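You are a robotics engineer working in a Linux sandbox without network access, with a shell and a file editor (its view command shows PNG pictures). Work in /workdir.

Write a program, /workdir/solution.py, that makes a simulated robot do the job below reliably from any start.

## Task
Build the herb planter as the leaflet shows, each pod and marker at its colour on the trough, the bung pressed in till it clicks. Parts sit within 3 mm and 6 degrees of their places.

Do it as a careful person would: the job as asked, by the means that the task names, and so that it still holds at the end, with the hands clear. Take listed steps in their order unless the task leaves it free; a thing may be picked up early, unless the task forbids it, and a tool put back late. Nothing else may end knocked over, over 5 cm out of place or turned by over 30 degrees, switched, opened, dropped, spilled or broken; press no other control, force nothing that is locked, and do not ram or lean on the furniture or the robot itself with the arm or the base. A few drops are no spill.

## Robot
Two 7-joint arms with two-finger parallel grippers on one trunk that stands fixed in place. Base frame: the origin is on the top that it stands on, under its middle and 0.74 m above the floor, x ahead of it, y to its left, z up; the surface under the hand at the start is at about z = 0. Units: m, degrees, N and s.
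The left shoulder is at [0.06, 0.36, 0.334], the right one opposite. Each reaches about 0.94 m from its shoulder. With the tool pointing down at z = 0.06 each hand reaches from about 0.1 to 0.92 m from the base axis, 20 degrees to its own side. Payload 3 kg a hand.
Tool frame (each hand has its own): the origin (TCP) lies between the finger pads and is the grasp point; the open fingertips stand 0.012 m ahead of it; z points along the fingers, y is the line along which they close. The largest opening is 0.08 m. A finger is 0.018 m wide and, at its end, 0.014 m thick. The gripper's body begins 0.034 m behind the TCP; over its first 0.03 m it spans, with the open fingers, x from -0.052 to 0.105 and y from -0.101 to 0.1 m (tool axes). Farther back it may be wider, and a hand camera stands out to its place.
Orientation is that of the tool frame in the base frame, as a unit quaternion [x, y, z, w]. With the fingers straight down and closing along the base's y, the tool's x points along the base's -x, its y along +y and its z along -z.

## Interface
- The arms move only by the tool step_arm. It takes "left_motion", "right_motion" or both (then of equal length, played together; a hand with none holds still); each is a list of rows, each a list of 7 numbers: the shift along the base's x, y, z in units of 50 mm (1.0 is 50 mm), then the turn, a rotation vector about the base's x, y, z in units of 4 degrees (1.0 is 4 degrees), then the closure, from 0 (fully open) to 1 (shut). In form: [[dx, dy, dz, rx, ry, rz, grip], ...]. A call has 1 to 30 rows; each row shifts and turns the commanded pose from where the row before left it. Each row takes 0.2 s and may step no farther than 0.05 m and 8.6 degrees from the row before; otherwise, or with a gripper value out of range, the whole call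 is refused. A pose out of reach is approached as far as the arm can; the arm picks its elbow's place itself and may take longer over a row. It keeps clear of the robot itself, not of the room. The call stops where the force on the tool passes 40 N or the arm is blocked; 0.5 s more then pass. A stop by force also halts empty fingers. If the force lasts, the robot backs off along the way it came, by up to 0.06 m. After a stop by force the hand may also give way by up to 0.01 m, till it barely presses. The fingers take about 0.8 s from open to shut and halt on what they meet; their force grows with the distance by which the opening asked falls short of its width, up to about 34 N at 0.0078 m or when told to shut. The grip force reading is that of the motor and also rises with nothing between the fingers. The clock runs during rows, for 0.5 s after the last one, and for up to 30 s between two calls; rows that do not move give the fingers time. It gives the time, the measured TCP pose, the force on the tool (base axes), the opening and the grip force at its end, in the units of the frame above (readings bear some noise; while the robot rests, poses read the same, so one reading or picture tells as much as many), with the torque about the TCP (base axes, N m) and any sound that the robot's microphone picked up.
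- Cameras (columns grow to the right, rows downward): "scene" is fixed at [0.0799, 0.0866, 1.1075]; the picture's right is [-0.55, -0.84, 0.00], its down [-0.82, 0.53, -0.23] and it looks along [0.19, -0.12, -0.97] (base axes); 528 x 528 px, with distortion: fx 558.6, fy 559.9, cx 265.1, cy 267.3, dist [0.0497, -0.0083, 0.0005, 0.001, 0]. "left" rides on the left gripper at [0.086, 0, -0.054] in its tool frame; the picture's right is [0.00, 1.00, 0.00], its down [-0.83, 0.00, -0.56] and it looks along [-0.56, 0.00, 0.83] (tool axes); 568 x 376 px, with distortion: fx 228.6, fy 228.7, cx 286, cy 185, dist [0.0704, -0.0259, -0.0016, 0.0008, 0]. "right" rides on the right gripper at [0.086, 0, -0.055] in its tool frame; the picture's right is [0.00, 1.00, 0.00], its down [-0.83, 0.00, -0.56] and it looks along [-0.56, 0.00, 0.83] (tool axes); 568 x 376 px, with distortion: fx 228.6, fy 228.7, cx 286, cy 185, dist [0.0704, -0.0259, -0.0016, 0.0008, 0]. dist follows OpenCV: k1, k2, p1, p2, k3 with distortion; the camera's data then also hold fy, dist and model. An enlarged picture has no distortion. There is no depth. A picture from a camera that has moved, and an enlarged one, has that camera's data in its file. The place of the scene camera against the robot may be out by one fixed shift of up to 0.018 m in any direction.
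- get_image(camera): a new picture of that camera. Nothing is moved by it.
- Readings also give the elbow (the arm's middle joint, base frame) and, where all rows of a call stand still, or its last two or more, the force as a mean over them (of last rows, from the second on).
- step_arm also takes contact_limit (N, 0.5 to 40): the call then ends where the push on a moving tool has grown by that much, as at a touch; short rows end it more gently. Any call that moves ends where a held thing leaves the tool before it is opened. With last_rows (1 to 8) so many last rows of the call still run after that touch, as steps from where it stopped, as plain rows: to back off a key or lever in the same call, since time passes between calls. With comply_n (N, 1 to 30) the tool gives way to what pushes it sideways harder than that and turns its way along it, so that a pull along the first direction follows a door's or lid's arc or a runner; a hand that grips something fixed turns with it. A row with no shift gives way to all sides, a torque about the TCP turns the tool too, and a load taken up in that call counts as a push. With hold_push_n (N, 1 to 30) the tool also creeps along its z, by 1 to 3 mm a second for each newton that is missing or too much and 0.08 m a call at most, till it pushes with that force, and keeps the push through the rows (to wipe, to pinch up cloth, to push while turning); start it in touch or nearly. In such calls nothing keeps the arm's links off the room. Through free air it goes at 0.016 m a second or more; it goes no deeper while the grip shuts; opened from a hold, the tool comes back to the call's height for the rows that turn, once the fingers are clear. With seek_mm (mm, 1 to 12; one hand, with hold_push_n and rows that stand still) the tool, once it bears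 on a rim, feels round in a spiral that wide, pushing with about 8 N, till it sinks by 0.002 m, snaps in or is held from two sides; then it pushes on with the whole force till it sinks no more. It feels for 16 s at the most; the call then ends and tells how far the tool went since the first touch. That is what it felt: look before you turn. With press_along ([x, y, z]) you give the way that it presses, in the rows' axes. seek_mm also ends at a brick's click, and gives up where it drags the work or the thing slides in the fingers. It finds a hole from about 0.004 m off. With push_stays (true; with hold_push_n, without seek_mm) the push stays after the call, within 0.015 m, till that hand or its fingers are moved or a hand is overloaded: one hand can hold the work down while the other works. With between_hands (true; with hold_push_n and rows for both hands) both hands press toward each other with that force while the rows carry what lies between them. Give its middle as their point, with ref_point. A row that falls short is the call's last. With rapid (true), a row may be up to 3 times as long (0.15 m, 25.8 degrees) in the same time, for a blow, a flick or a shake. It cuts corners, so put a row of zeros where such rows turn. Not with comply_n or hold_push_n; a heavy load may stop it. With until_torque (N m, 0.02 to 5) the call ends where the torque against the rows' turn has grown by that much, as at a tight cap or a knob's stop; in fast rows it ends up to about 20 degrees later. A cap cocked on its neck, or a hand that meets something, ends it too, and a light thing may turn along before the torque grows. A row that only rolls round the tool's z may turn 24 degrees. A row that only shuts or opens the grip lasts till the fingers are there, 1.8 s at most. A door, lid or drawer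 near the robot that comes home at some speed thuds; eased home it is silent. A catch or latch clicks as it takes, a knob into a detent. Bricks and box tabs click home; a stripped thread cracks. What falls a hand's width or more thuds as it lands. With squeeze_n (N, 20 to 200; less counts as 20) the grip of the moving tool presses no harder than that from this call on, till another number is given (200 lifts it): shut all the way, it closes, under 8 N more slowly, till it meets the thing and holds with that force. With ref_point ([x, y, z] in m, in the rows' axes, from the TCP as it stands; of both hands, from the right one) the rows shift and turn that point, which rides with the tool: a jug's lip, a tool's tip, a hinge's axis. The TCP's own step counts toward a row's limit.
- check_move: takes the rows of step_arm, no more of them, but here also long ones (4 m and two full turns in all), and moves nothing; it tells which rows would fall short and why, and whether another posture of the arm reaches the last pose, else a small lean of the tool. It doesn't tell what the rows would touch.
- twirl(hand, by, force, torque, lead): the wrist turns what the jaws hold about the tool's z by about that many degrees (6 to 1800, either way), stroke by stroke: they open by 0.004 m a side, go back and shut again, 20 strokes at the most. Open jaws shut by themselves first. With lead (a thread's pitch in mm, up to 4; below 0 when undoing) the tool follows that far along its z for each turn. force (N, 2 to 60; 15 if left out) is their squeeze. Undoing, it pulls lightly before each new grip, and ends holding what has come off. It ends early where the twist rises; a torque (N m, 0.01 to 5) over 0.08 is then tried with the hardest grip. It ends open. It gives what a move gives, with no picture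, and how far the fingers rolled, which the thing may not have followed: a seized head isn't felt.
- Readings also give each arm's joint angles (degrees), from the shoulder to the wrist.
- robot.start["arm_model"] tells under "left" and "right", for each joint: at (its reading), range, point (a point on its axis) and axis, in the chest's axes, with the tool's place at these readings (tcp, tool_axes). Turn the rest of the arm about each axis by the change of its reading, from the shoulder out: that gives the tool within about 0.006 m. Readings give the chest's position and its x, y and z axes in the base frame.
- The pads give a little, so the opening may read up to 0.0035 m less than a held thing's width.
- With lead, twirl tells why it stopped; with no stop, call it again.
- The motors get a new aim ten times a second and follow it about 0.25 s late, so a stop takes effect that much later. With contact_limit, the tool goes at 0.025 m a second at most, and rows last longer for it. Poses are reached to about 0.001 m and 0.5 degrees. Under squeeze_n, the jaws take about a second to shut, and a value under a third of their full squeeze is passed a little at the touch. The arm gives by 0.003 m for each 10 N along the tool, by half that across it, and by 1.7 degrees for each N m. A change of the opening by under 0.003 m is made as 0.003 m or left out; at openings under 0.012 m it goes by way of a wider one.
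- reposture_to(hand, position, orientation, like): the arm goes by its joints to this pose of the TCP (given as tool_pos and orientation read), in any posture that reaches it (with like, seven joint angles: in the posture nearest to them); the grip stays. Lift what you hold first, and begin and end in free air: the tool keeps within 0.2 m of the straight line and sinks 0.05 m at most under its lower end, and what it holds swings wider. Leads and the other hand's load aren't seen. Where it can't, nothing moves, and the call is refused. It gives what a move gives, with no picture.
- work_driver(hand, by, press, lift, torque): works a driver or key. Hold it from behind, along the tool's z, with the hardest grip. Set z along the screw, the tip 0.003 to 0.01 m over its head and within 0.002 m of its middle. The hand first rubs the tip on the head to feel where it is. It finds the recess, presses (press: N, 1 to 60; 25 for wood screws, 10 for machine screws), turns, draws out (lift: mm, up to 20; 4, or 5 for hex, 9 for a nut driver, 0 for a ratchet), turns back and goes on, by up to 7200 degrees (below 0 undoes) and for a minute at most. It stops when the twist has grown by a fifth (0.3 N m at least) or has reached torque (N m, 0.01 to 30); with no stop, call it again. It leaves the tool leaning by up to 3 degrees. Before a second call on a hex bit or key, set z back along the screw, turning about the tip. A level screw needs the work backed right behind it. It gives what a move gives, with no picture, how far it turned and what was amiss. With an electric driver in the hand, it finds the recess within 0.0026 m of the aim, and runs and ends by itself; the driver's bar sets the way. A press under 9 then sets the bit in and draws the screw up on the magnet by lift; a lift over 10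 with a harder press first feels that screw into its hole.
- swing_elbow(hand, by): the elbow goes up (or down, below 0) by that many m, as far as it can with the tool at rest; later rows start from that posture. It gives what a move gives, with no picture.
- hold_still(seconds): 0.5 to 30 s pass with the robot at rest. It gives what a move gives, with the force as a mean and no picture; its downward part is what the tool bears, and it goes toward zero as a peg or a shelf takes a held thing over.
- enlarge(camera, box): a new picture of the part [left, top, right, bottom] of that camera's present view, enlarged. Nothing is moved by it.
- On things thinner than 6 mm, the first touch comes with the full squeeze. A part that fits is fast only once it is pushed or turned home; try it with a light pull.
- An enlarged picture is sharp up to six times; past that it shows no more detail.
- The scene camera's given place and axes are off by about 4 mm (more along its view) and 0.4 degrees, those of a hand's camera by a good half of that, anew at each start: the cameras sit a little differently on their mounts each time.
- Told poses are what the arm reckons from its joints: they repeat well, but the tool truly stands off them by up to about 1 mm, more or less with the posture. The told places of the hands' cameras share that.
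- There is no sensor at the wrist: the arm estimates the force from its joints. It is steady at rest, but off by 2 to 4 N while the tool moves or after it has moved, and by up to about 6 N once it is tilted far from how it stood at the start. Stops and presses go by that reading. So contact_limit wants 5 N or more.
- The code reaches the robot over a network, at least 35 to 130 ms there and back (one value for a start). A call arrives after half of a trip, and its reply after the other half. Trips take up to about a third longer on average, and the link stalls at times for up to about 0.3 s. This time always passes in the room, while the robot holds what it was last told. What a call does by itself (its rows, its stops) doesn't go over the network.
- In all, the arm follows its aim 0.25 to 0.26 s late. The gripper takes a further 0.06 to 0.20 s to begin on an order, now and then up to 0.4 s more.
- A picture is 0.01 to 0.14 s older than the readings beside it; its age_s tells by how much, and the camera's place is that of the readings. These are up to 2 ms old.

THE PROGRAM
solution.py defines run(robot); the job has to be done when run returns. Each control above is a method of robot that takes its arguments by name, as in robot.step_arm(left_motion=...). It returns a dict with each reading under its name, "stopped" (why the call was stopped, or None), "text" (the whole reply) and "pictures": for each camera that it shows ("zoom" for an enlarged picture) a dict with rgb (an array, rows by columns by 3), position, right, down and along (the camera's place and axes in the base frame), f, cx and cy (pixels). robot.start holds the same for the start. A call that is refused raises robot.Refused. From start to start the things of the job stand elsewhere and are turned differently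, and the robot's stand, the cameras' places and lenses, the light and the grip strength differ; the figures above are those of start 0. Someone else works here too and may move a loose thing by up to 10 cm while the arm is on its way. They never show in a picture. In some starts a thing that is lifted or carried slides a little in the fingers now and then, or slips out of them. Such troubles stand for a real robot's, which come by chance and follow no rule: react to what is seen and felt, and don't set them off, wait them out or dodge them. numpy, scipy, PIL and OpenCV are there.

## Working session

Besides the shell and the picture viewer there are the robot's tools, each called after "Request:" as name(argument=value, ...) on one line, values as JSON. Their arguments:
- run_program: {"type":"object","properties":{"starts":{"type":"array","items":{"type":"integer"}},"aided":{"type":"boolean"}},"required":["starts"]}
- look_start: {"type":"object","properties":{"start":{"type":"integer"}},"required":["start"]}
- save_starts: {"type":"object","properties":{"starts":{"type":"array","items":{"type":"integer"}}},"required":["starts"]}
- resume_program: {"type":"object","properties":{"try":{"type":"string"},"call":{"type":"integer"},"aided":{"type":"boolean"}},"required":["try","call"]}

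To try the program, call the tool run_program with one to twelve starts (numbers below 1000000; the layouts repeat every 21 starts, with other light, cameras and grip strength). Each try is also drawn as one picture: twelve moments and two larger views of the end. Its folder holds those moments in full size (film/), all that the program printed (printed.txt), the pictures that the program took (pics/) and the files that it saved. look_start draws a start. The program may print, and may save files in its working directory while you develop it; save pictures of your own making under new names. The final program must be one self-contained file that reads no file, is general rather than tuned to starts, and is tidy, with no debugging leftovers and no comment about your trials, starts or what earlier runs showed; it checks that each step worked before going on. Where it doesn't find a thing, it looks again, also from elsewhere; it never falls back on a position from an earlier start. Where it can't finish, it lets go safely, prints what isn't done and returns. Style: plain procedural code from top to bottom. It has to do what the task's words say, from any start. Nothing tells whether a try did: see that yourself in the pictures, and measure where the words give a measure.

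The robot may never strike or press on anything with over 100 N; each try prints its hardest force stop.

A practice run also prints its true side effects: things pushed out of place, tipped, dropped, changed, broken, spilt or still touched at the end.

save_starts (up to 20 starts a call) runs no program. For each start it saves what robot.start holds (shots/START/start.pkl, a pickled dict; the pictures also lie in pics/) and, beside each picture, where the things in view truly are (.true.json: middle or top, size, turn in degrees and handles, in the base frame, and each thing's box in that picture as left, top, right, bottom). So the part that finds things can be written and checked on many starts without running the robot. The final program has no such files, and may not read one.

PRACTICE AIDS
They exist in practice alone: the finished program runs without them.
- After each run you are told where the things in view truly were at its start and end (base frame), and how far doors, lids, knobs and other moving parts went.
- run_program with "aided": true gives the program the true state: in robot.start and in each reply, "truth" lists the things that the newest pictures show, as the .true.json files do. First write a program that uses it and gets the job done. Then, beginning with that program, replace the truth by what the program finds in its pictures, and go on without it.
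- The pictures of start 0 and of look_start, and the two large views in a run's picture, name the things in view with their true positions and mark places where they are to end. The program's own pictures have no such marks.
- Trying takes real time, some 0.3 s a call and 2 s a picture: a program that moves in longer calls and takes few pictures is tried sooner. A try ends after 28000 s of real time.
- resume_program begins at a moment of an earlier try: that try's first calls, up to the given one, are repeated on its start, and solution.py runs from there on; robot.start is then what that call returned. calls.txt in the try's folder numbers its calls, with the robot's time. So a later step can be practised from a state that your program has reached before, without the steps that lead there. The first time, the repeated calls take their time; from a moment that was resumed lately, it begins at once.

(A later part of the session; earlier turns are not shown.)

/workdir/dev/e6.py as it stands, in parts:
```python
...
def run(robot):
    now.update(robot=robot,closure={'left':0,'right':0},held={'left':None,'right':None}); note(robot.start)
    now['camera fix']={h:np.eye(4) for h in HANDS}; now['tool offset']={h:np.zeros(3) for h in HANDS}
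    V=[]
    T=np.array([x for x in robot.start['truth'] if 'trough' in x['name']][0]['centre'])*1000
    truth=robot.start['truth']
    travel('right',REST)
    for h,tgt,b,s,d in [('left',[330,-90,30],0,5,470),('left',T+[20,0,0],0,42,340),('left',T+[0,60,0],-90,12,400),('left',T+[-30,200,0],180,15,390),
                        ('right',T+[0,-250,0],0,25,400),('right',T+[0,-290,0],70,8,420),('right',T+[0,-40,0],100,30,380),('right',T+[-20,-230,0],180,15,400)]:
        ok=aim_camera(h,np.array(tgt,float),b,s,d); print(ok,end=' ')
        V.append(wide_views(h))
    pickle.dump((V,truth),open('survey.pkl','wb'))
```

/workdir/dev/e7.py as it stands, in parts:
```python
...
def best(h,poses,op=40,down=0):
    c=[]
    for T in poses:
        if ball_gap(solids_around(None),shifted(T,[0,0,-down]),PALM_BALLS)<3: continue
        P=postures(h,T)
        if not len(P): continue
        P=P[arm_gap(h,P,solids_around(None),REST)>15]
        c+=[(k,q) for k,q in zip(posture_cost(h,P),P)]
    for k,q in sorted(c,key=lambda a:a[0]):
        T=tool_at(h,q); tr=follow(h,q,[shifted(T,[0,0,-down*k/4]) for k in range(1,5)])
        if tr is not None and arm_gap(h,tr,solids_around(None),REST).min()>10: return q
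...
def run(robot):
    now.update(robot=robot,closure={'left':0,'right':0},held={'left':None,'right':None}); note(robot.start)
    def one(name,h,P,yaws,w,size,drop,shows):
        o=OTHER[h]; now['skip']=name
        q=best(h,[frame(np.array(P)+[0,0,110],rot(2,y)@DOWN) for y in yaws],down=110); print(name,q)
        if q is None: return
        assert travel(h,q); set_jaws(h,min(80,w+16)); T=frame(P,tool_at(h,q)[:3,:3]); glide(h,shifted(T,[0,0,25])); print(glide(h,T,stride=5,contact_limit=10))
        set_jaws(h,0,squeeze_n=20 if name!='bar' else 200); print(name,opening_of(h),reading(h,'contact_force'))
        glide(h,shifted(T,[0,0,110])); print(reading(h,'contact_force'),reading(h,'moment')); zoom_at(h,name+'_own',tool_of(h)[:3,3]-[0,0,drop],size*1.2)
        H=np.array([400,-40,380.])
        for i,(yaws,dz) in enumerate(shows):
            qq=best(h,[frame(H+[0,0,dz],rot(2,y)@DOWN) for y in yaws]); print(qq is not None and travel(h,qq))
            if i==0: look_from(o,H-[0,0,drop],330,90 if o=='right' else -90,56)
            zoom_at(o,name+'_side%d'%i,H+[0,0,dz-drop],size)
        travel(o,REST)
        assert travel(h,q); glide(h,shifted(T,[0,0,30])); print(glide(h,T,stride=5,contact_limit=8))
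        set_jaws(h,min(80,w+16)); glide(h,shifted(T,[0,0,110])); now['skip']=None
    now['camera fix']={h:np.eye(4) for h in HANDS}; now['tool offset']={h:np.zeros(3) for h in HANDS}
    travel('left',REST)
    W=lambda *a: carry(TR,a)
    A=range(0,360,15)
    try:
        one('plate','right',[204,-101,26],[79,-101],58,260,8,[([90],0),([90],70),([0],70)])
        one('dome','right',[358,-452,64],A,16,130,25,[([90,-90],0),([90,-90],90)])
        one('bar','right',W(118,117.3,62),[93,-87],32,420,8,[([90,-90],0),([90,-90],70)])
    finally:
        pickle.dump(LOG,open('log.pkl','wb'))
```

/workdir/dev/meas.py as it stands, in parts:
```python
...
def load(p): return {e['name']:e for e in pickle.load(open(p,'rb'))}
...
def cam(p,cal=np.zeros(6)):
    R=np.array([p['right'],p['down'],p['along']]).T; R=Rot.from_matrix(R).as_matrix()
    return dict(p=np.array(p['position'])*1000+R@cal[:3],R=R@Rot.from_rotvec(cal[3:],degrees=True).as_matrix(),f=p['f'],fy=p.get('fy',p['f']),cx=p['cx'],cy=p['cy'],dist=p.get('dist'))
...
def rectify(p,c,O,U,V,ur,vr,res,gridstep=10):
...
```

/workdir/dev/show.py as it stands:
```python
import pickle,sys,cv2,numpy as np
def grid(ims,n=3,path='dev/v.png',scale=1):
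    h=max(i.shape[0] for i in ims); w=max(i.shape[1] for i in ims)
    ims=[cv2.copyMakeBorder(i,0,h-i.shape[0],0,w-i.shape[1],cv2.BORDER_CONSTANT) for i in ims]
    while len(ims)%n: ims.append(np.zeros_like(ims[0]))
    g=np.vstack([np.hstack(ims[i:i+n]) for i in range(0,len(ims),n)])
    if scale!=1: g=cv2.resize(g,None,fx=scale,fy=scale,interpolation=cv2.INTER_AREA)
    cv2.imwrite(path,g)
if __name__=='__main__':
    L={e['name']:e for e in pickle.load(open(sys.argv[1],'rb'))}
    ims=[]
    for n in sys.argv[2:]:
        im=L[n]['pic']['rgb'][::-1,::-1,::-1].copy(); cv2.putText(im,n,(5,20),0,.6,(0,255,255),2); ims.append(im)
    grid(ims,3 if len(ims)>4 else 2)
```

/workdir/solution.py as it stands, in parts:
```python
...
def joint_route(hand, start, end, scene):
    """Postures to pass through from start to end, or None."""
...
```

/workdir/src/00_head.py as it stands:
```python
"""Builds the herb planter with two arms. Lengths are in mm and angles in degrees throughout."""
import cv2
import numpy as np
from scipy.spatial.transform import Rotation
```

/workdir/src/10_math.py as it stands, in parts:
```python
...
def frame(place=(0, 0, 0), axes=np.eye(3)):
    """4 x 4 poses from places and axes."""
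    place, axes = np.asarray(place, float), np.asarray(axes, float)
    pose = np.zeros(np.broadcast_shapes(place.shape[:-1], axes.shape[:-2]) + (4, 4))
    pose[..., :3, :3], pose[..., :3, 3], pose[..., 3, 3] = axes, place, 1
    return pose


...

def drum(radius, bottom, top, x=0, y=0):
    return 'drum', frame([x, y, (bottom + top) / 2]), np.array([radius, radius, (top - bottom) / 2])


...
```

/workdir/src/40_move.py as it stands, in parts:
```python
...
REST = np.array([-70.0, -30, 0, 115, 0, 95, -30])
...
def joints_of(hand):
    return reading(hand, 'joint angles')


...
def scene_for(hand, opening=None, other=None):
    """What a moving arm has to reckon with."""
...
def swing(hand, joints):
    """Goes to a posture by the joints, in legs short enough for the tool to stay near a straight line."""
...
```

View /workdir/dev/v.png

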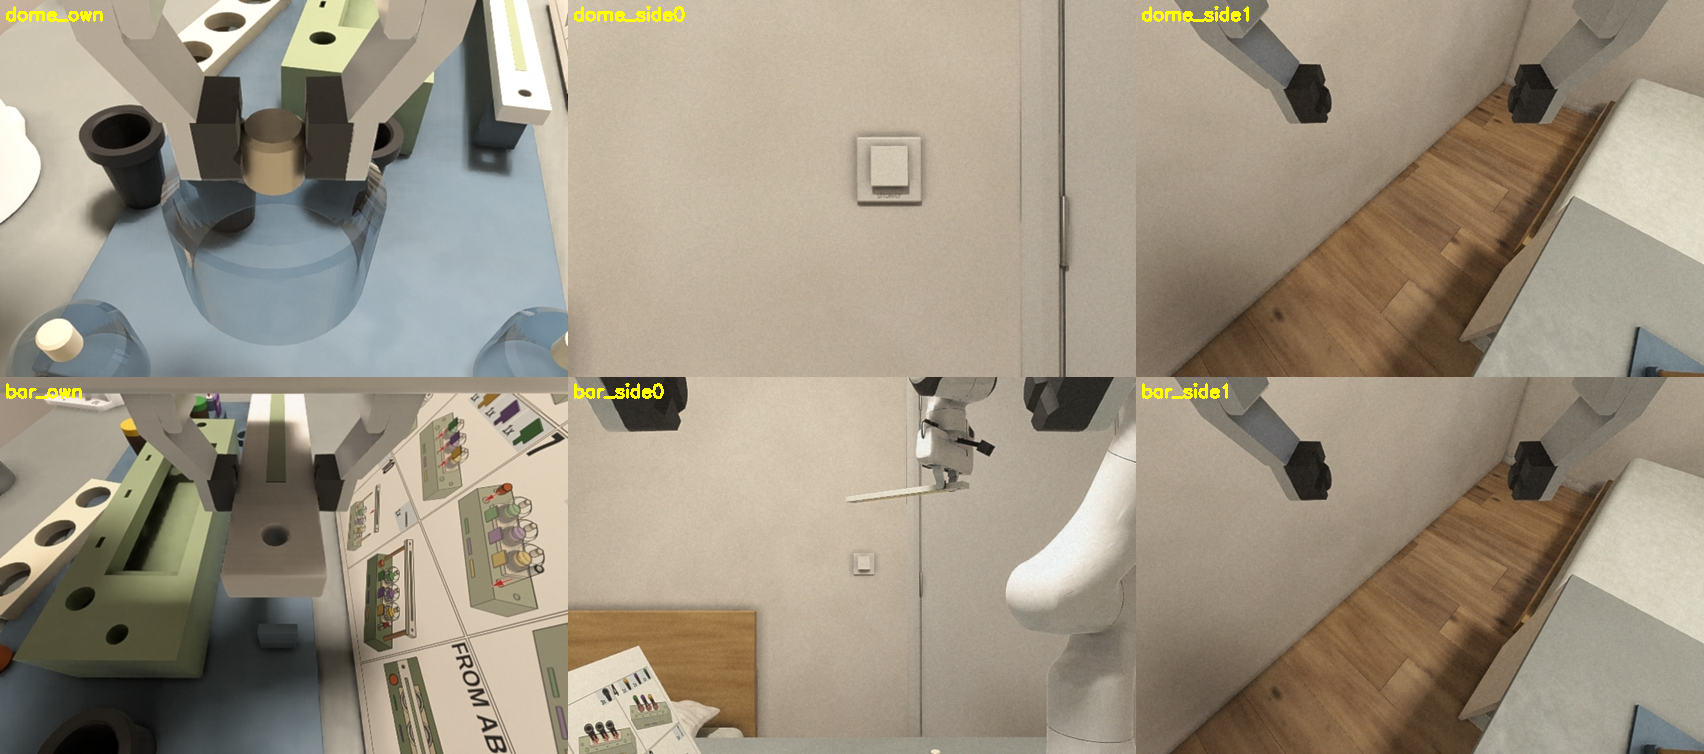

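```bash
cd /workdir && python3 - <<'E'
s=open('dev/e7.py').read()
s=s.replace("LOG=[]","""LOG=[]
def travel(hand,joints):
    route=joint_route(hand,joints_of(hand),joints,scene_for(hand))
    return route is not None and all(swing(hand,stop) for stop in route)""")
s=s.replace("travel('left',REST)\n    W=","travel('right',REST)\n    W=")
s=s.replace("one('plate','right',","one('plate','left',").replace("[([90],0),([90],70),([0],70)])","[([-90],0),([-90],70),([0],70)]); travel('left',REST)")
open('dev/e7.py','w').write(s)
E
cat src/00_head.py src/10_math.py src/3[02]*.py src/40_move.py dev/e7.py > solution.py
```

```text
(no output)
```

Request:
run_program(starts=[0], aided=true)

```text
start 0: the program ran to its end; ended at 72 s after 39 calls; force stops 0; side effects: none; picture: runs/014_start0/film.png
truly, at the start (base frame, m): herb planter trough middle [0.348, -0.083, 0.041], turned -87.0 degrees; pot plate middle [0.204, -0.101, 0.018], turned 79.0 degrees; pot basket middle [0.291, -0.34, 0.038], turned -77.0 degrees; seedling dome middle [0.258, -0.475, 0.037], turned 178.0 degrees; basil pod middle [0.319, 0.141, 0.042], turned -87.0 degrees; basil marker middle [0.28, 0.204, 0.034], turned -87.0 degrees; pot basket middle [0.221, -0.335, 0.038], turned 93.0 degrees; seedling dome middle [0.358, -0.452, 0.037], turned -9.0 degrees; thyme pod middle [0.46, 0.18, 0.042], turned -155.0 degrees; thyme marker middle [0.335, 0.207, 0.034], turned -87.0 degrees; pot basket middle [0.37, -0.299, 0.038], turned 141.0 degrees; seedling dome middle [0.489, -0.418, 0.037], turned -102.0 degrees; chives pod middle [0.254, 0.062, 0.042], turned -102.0 degrees; chives marker middle [0.225, 0.201, 0.034], turned -87.0 degrees; gauge tube middle [0.237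, 0.267, 0.052], turned -87.0 degrees; level float middle [0.302, 0.27, 0.06], turned -87.0 degrees
truly, at the end (base frame, m): herb planter trough middle [0.348, -0.083, 0.041], turned -87.0 degrees; pot plate middle [0.204, -0.101, 0.018], turned 79.0 degrees; pot basket middle [0.291, -0.34, 0.038], turned -77.0 degrees; seedling dome middle [0.258, -0.475, 0.037], turned 178.0 degrees; basil pod middle [0.319, 0.141, 0.042], turned -87.0 degrees; basil marker middle [0.28, 0.204, 0.034], turned -87.0 degrees; pot basket middle [0.221, -0.335, 0.038], turned 93.0 degrees; seedling dome middle [0.358, -0.451, 0.037], turned -9.0 degrees; thyme pod middle [0.46, 0.18, 0.042], turned -155.0 degrees; thyme marker middle [0.335, 0.207, 0.034], turned -87.0 degrees; pot basket middle [0.37, -0.299, 0.038], turned 141.0 degrees; chives pod middle [0.254, 0.062, 0.042], turned -102.0 degrees; chives marker middle [0.225, 0.201, 0.034], turned -87.0 degrees; gauge tube middle [0.237, 0.267, 0.052], turned -87.0 degrees; level float middle [0.302, 0.27, 0.06], turned -87.0 degrees; lamp post middle [0.405, 0.211, 0.095], turned -87.0 degrees
plate None
dome [  14.62764167  -29.57917668  -39.65767064  169.75656686  -30.79258669
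   37.97940575 -101.        ]
None
dome 15.2 [-0.6  1.1  1.2]
[ 0.8  0.4 -0.6] [-0.13  0.06 -0.17]
True
view 0 [  -4.  -37.    5.  153.   62.   77. -113.] True
True
None
bar [-19.31840102  -2.30580337  41.62801258 147.92782073   2.75184058
  33.82668203 -73.        ]
None
bar 31.8 [-0.8  1.5 -0.7]
[-1.3  0.5 -1.1] [-0.16 -0.1  -0.27]
True
view 0 [   4.  -38.   -2.  152.   58.   74. -109.] True
True
None
```

```bash
cd /workdir && python3 dev/show.py runs/014_start0/log.pkl dome_own dome_side0 dome_side1 bar_own bar_side0 bar_side1; python3 - <<'E'
s=open('dev/e7.py').read()
s=s.replace("one('plate','left',[204,-101,26],[79,-101],58,260,8,","one('plate','left',[204+6.3,-101+32.4,27],[-11,169],34,260,8,")
s=s.replace("        one('dome'","        #one('dome'").replace("        one('bar'","        #one('bar'")
s=s.replace("PALM_BALLS)<3","PALM_BALLS)<1").replace("[([-90],0),([-90],70),([0],70)])","[([0,180],0),([0,180],70),([-90],70)])")
open('dev/e7.py','w').write(s)
E
cat src/00_head.py src/10_math.py src/3[02]*.py src/40_move.py dev/e7.py > solution.py
```

```text
(no output)
```

View /workdir/dev/v.png

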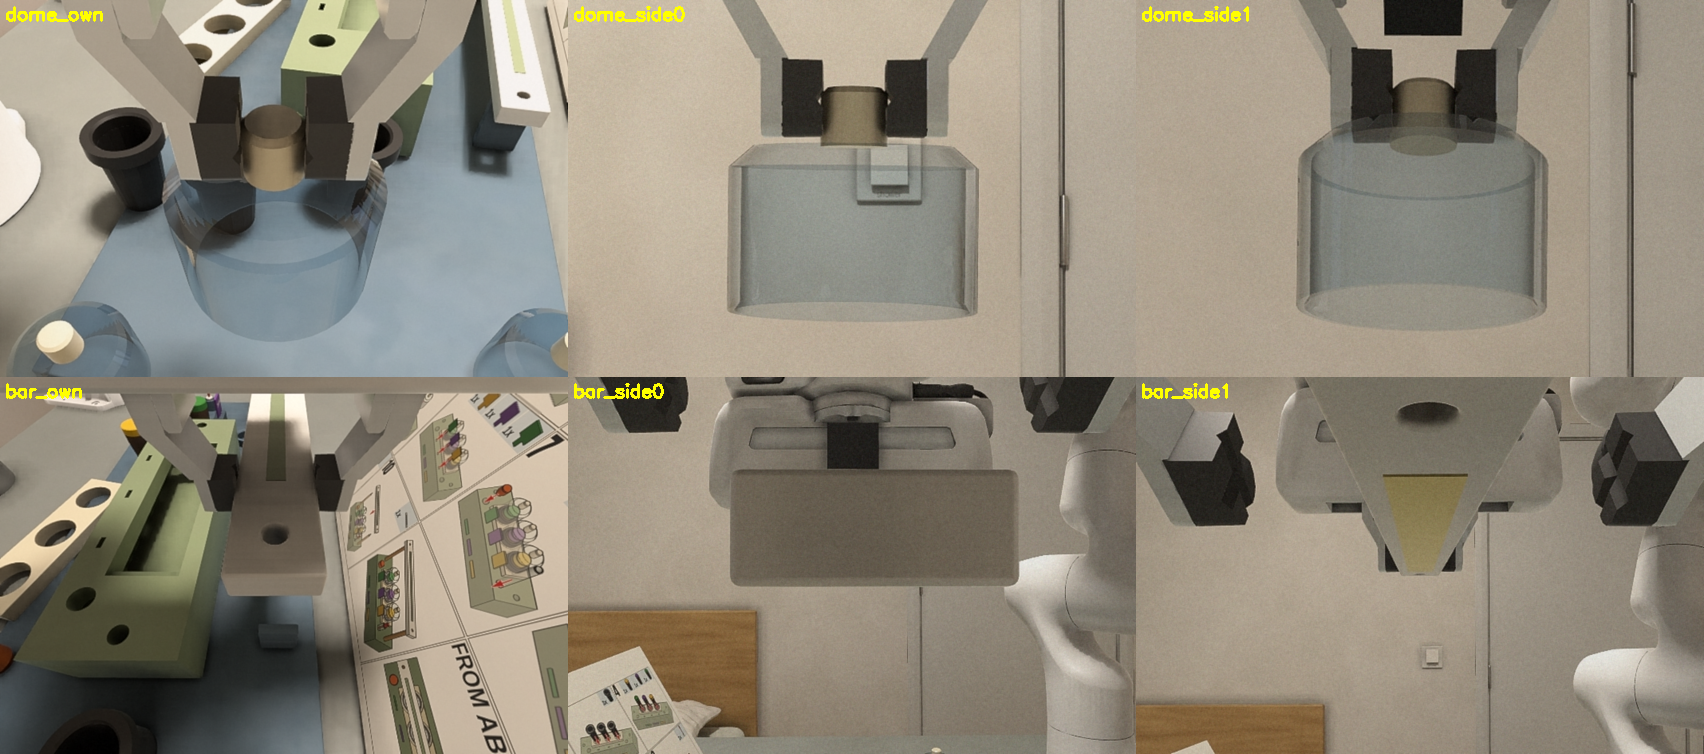

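Request:
run_program(starts=[0], aided=true)

```text
start 0: the program ran to its end; ended at 49 s after 24 calls; force stops 0; side effects: none; picture: runs/015_start0/film.png
truly, at the start (base frame, m): herb planter trough middle [0.348, -0.083, 0.041], turned -87.0 degrees; pot plate middle [0.204, -0.101, 0.018], turned 79.0 degrees; pot basket middle [0.291, -0.34, 0.038], turned -77.0 degrees; seedling dome middle [0.258, -0.475, 0.037], turned 178.0 degrees; basil pod middle [0.319, 0.141, 0.042], turned -87.0 degrees; basil marker middle [0.28, 0.204, 0.034], turned -87.0 degrees; pot basket middle [0.221, -0.335, 0.038], turned 93.0 degrees; seedling dome middle [0.358, -0.452, 0.037], turned -9.0 degrees; thyme pod middle [0.46, 0.18, 0.042], turned -155.0 degrees; thyme marker middle [0.335, 0.207, 0.034], turned -87.0 degrees; pot basket middle [0.37, -0.299, 0.038], turned 141.0 degrees; seedling dome middle [0.489, -0.418, 0.037], turned -102.0 degrees; chives pod middle [0.254, 0.062, 0.042], turned -102.0 degrees; chives marker middle [0.225, 0.201, 0.034], turned -87.0 degrees; gauge tube middle [0.237, 0.267, 0.052], turned -87.0 degrees; level float middle [0.302, 0.27, 0.06], turned -87.0 degrees
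truly, at the end (base frame, m): herb planter trough middle [0.348, -0.083, 0.041], turned -87.0 degrees; pot plate middle [0.206, -0.101, 0.018], turned 80.0 degrees; pot basket middle [0.291, -0.34, 0.038], turned -77.0 degrees; seedling dome middle [0.258, -0.475, 0.037], turned 178.0 degrees; basil pod middle [0.319, 0.141, 0.042], turned -87.0 degrees; basil marker middle [0.28, 0.204, 0.034], turned -87.0 degrees; pot basket middle [0.221, -0.335, 0.038], turned 93.0 degrees; seedling dome middle [0.358, -0.452, 0.037], turned -9.0 degrees; thyme pod middle [0.46, 0.18, 0.042], turned -155.0 degrees; thyme marker middle [0.335, 0.207, 0.034], turned -87.0 degrees; pot basket middle [0.37, -0.299, 0.038], turned 141.0 degrees; seedling dome middle [0.489, -0.418, 0.037], turned -102.0 degrees; chives pod middle [0.254, 0.062, 0.042], turned -102.0 degrees; chives marker middle [0.225, 0.201, 0.034], turned -87.0 degrees; gauge tube middle [0.237, 0.267, 0.052], turned -87.0 degrees; level float middle [0.302, 0.27, 0.06], turned -87.0 degrees
plate [ 46.14974056   5.49669372  23.88649758 146.32502597  -4.62901883
  28.72537702  63.        ]
None
plate 22.9 [-0.7  1.8  2.7]
[ 0.5  0.8 -1.8] [-0.02  0.04 -0.03]
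True
view 0 [ -13.  -35.   -1.  149.   53.   87. -117.] True
True
True
None
```

```bash
cd /workdir && python3 dev/show.py runs/015_start0/log.pkl plate_own plate_side0 plate_side1 plate_side2; cat dev/m7.py | head -60
```

```text
from meas import *
L=load('runs/010_start0/log.pkl'); cal={'left':np.array([1.5,-1.9,-1.2,-.19,-.14,-.04]),'right':np.zeros(6)}
ims=[]
for n,ur,vr,res in [('float_side0',(-15,15),(-105,12),.22),('tube_side0',(-20,20),(-85,15),.19),('bung_side0',(-22,22),(-30,12),.1),('bung_side1',(-22,22),(-30,12),.1)]:
    e=L[n]; h='left' if e['hand']=='right' else 'right'; O=np.array(e['read'][h+'_tool_pos'])*1000; c=cam(e['pic'],cal[e['hand']])
    d=O-c['p']; d[2]=0; d/=np.linalg.norm(d); print(n,(O-c['p']).round(),e['read'][h+'_opening'])
    ims.append(rectify(e['pic'],c,O,np.cross(d,[0,0,1]),[0,0,1],ur,vr,res))
ims.append(L['mast']['pic']['rgb'][::-1,::-1,::-1].copy())
h=max(i.shape[0] for i in ims)
cv2.imwrite('dev/v.png',np.hstack([cv2.copyMakeBorder(i,0,h-i.shape[0],0,4,0) for i in ims]))
```

View /workdir/dev/v.png

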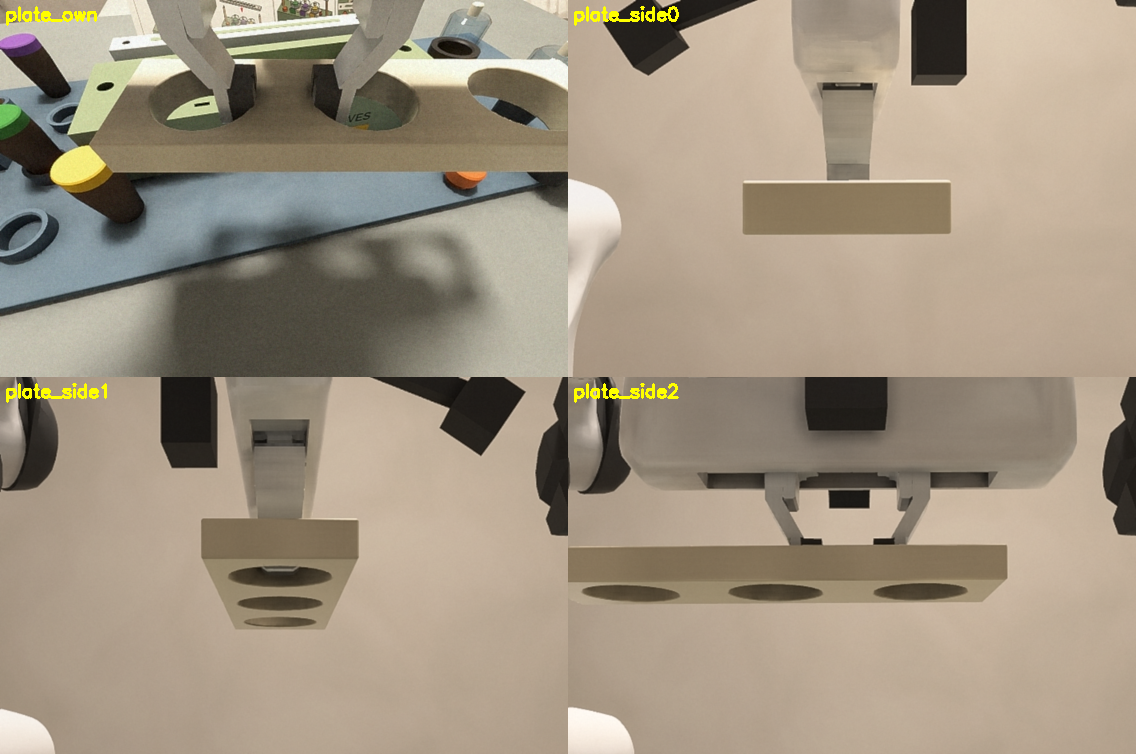

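```bash
cd /workdir && cat > dev/m8.py <<'E'
from meas import *
L=load('runs/014_start0/log.pkl'); cal={'left':np.array([1.5,-1.9,-1.2,-.19,-.14,-.04]),'right':np.zeros(6)}
ims=[]
for n,ur,vr,res in [('dome_side0',(-35,35),(-60,10),.11)]:
    e=L[n]; h='left' if e['hand']=='right' else 'right'; O=np.array(e['read'][h+'_tool_pos'])*1000; c=cam(e['pic'],cal[e['hand']])
    d=O-c['p']; d[2]=0; d/=np.linalg.norm(d); print(n,(O-c['p']).round(),e['read'][h+'_opening'])
    ims.append(rectify(e['pic'],c,O,np.cross(d,[0,0,1]),[0,0,1],ur,vr,res,5))
e=L['bar_side0']; print(e['read']['right_tool_pos'],e['read']['right_orientation'],e['pic']['position'],e['pic']['f'])
L=load('runs/004_start0/log.pkl'); print(list(L))
L=load('runs/005_start0/log.pkl'); print(list(L))
V,t=pickle.load(open('runs/012_start0/survey.pkl','rb'))
for i,j in((3,0),(3,1),(7,0),(1,0)):
    ims.append(cv2.resize(V[i][j]['rgb'][::-1,::-1,::-1].copy(),None,fx=1,fy=1))
cv2.imwrite('dev/v.png',ims[0])
E
python3 dev/m8.py; cat dev/m2.py | head -50
```

```text
dome_side0 [  -2. -331.   28.] 0.0152
[0.3999, -0.0402, 0.3798] [0.709, -0.705, 0.002, -0.001] [0.4006 0.2899 0.3719] 451.1
['T0', 'T0_0', 'T0_1', 'T0_2', 'T1', 'T1_0', 'T1_1', 'T1_2', 'T2', 'T2_0', 'T2_1', 'T2_2', 'T3', 'T3_0', 'T3_1', 'T3_2', 'T4', 'T4_0', 'T4_1', 'T4_2', 'T5', 'T5_0', 'T5_1', 'T5_2', 'T6', 'T6_0', 'T6_1', 'T6_2', 'T7', 'T7_0', 'T7_1', 'T7_2', 'plate', 'platez', 'L', 'basil', 'marker', 'tube', 'float', 'post']
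['H0', 'H0z', 'H0f', 'H1', 'H1z', 'H1f', 'H2f', 'H3f', 'F', 'Fz', 'B', 'B0', 'B1', 'B2', 'B2z', 'R0', 'basket0', 'dome0', 'dome20', 'bung0', 'R1', 'basket1', 'dome1', 'dome21', 'bung1']
from meas import *
L=load('runs/004_start0/log.pkl')
names=[f'T{i}_{j}' for i in range(8) for j in range(3)]
pics=[L[n]['pic'] for n in names]
def model(x,i):
    c=cam(pics[i],np.array([x[f'c{k}'] for k in range(6)]))
    E=rect([0,0,0],x['a'],x['b'],30,10)+rect([x['pu'],x['pv'],0],x['pa'],x['pb'],20,8)
    E+=[circ([x['l'],x['lv'],0],x['pr']),circ([x['r'],x['lv'],0],x['pr']),circ([x['bu'],x['bv'],0],x['br']),circ([x['tu'],x['tv'],0],x['tr'])]
    for k in (-1,0,1): E+=rect([k*x['s'],x['sv'],0],x['sa'],x['sb'],5,2)
    P,T=cat(E); R=rz(x['yaw'])
    O=np.array([x['x'],x['y'],x['z']])+np.array([x.get(f'o{i//3}{k}',0) for k in range(3)])
    return c,P@R.T+O,T@R.T
x0=dict(x=348,y=-83,z=72,yaw=-87,**{f'c{k}':0 for k in range(6)},a=165,b=52.5,pu=0,pv=8,pa=100.5,pb=29.5,l=-148,r=148,lv=8,pr=7.2,bu=-121,bv=-30,br=11,tu=121,tv=-30,tr=10,s=66,sv=-38.5,sa=6.25,sb=2.3)
x=fit(pics,model,x0,{'*':3,'c3':.5,'c4':.5,'c5':.5})
x.update({f'o{i}{k}':0 for i in range(8) for k in range(3)})
x=fit(pics,model,x,{'*':3,'c3':.5,'c4':.5,'c5':.5,'a':.001,**{f'o{i}{k}':.3 for i in range(8) for k in range(3)}},(3,2,2))
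```

View /workdir/dev/v.png

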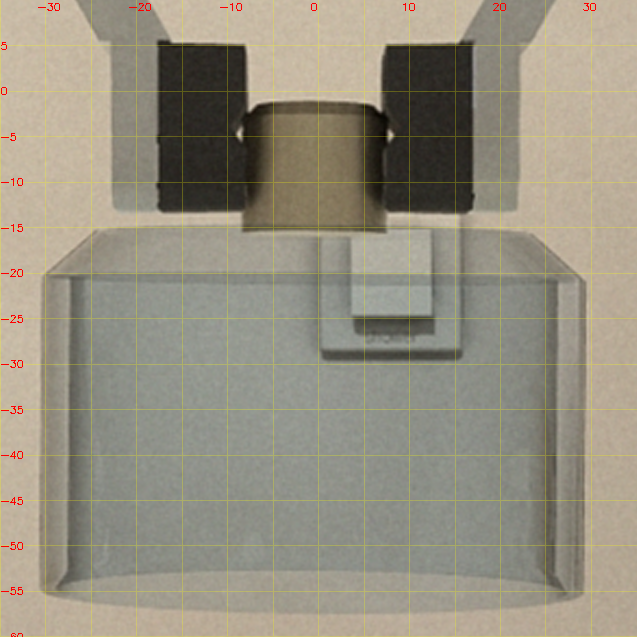

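```bash
cd /workdir && python3 - <<'E'
s=open('src/10_math.py').read()
a=s.index("def drum(")
s=s[:a]+'''def drum(radius, bottom, top, x=0, y=0, top_radius=None):
    return 'drum', frame([x, y, (bottom + top) / 2]), np.array([radius, top_radius or radius, (top - bottom) / 2])


def placed(pose, solids):
    return [(shape, pose @ at, size) for shape, at, size in solids]


def distance(solids, points, cap=1000.0):
    """Signed distance from points to the nearest of some boxes and drums, up to a cap."""
    flat = points.reshape(-1, 3).astype(np.float32)
    best = np.full(len(flat), cap, np.float32)
    columns = np.ascontiguousarray(flat.T)
    low, high = columns.min(1), columns.max(1)
    for shape, at, size in solids:
        reach = np.abs(at[:3, :3]) @ (size if shape == 'box' else [size[:2].max(), size[:2].max(), size[2]]) + cap
        if (at[:3, 3] - reach > high).any() or (at[:3, 3] + reach < low).any():
            continue
        near = np.abs(columns[0] - np.float32(at[0, 3])) < reach[0]
        near &= np.abs(columns[1] - np.float32(at[1, 3])) < reach[1]
        near &= np.abs(columns[2] - np.float32(at[2, 3])) < reach[2]
        index = np.flatnonzero(near)
        x, y, z = at[:3, :3].T @ (columns[:, index] - at[:3, 3:])
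        if shape == 'drum':
            over = np.array([np.hypot(x, y) - np.interp(z, [-size[2], size[2]], size[:2]), np.abs(z) - size[2]])
        else:
            over = np.abs([x, y, z]) - size[:, None]
        gap = np.sqrt((np.maximum(over, 0) ** 2).sum(0)) + np.minimum(over.max(0), 0)
        best[index] = np.minimum(best[index], gap)
    return best.reshape(points.shape[:-1])


def ray_entry(solid, eye, directions):
    """How far rays go before they enter a solid; infinite where they miss it."""
    shape, at, size = solid
    start, way = (eye - at[:3, 3]) @ at[:3, :3], directions @ at[:3, :3] + 1e-12
    one, two = (-size - start) / way, (size - start) / way
    near, far = np.minimum(one, two), np.maximum(one, two)
    if shape == 'box':
        depth = near.max(1)
        return np.where((depth <= far.min(1)) & (depth > 0), depth, np.inf)
    slope = (size[1] - size[0]) / (2 * size[2])
    radius, growth = size[:2].mean() + slope * start[2], slope * way[:, 2]
    a, b = (way[:, :2] ** 2).sum(1) - growth ** 2, way[:, :2] @ start[:2] - radius * growth
    c = start[:2] @ start[:2] - radius ** 2
    near, far, square = near[:, 2], far[:, 2], b * b - a * c
    side = (-b - np.sqrt(np.abs(square))) / (a + 1e-15)
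    depth = np.where(a * near ** 2 + 2 * b * near + c <= 0, near,
                     np.where((square > 0) & (side >= near) & (side <= far), side, np.inf))
    return np.where(depth > 0, depth, np.inf)


def hidden(solids, eye, points):
    """Which points lie behind a solid, seen from the eye."""
    ranges = np.linalg.norm(points - eye, axis=1)
    directions = (points - eye) / ranges[:, None]
    covered = np.zeros(len(points), bool)
    if len(solids) and len(points):
        centres = np.array([at[:3, 3] for _, at, _ in solids]) - eye
        along = np.clip(centres @ directions.T, 0, ranges)
        misses = (centres ** 2).sum(1)[:, None] - along * (2 * centres @ directions.T - along)
        for solid, miss in zip(solids, misses.min(1)):
            if miss < solid[2] @ solid[2]:
                covered |= ray_entry(solid, eye, directions) < ranges - 1
    return covered
'''
open('src/10_math.py','w').write(s)
E
cat > dev/m9.py <<'E'
from meas import *
cal={'left':np.array([1.5,-1.9,-1.2,-.19,-.14,-.04]),'right':np.zeros(6)}
L=load('runs/007_start0/log.pkl'); L.update(load('runs/010_start0/log.pkl')); print(list(L))
ims=[]
for n,ur,vr,res in [('basket_side0',(-30,30),(-60,8),.13),('pod_side0',(-22,22),(-66,6),.135),('marker_side0',(-22,22),(-50,8),.11),('bung_side0',(-20,20),(-28,8),.1)]:
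    if n not in L: n=n[:-1]
    e=L[n]; h='left' if e['hand']=='right' else 'right'; O=np.array(e['read'][h+'_tool_pos'])*1000; c=cam(e['pic'],cal[e['hand']])
    d=O-c['p']; d[2]=0; d/=np.linalg.norm(d); print(n,(O-c['p']).round(),e['read'][h+'_opening'])
    ims.append(rectify(e['pic'],c,O,np.cross(d,[0,0,1]),[0,0,1],ur,vr,res,5))
h=max(i.shape[0] for i in ims)
cv2.imwrite('dev/v.png',np.hstack([cv2.copyMakeBorder(i,0,h-i.shape[0],0,4,0) for i in ims]))
E
python3 dev/m9.py
```

```text
['post_pre', 'post_own', 'post_side', 'float_pre', 'float_own', 'float_side', 'tube_pre', 'tube_own', 'tube_side', 'marker_pre', 'marker_own', 'marker_side', 'marker_side2', 'pod_pre', 'pod_own', 'pod_side', 'bung_pre', 'bung_own', 'bung_side', 'basket_pre', 'basket_own', 'basket_side', 'dome_pre', 'dome_own', 'dome_side', 'mast', 'float_side0', 'tube_side0', 'bung_side0', 'bung_side1', 'dome_side0', 'dome_side1', 'plate_own', 'plate_side0', 'plate_side1', 'bar_own', 'bar_side0', 'bar_side1']
basket_side [  -3. -271.    8.] 0.0507
pod_side [  1. 268.   7.] 0.034
marker_side [  2. 268.   8.] 0.034
bung_side0 [ -1. 329.   9.] 0.027
```

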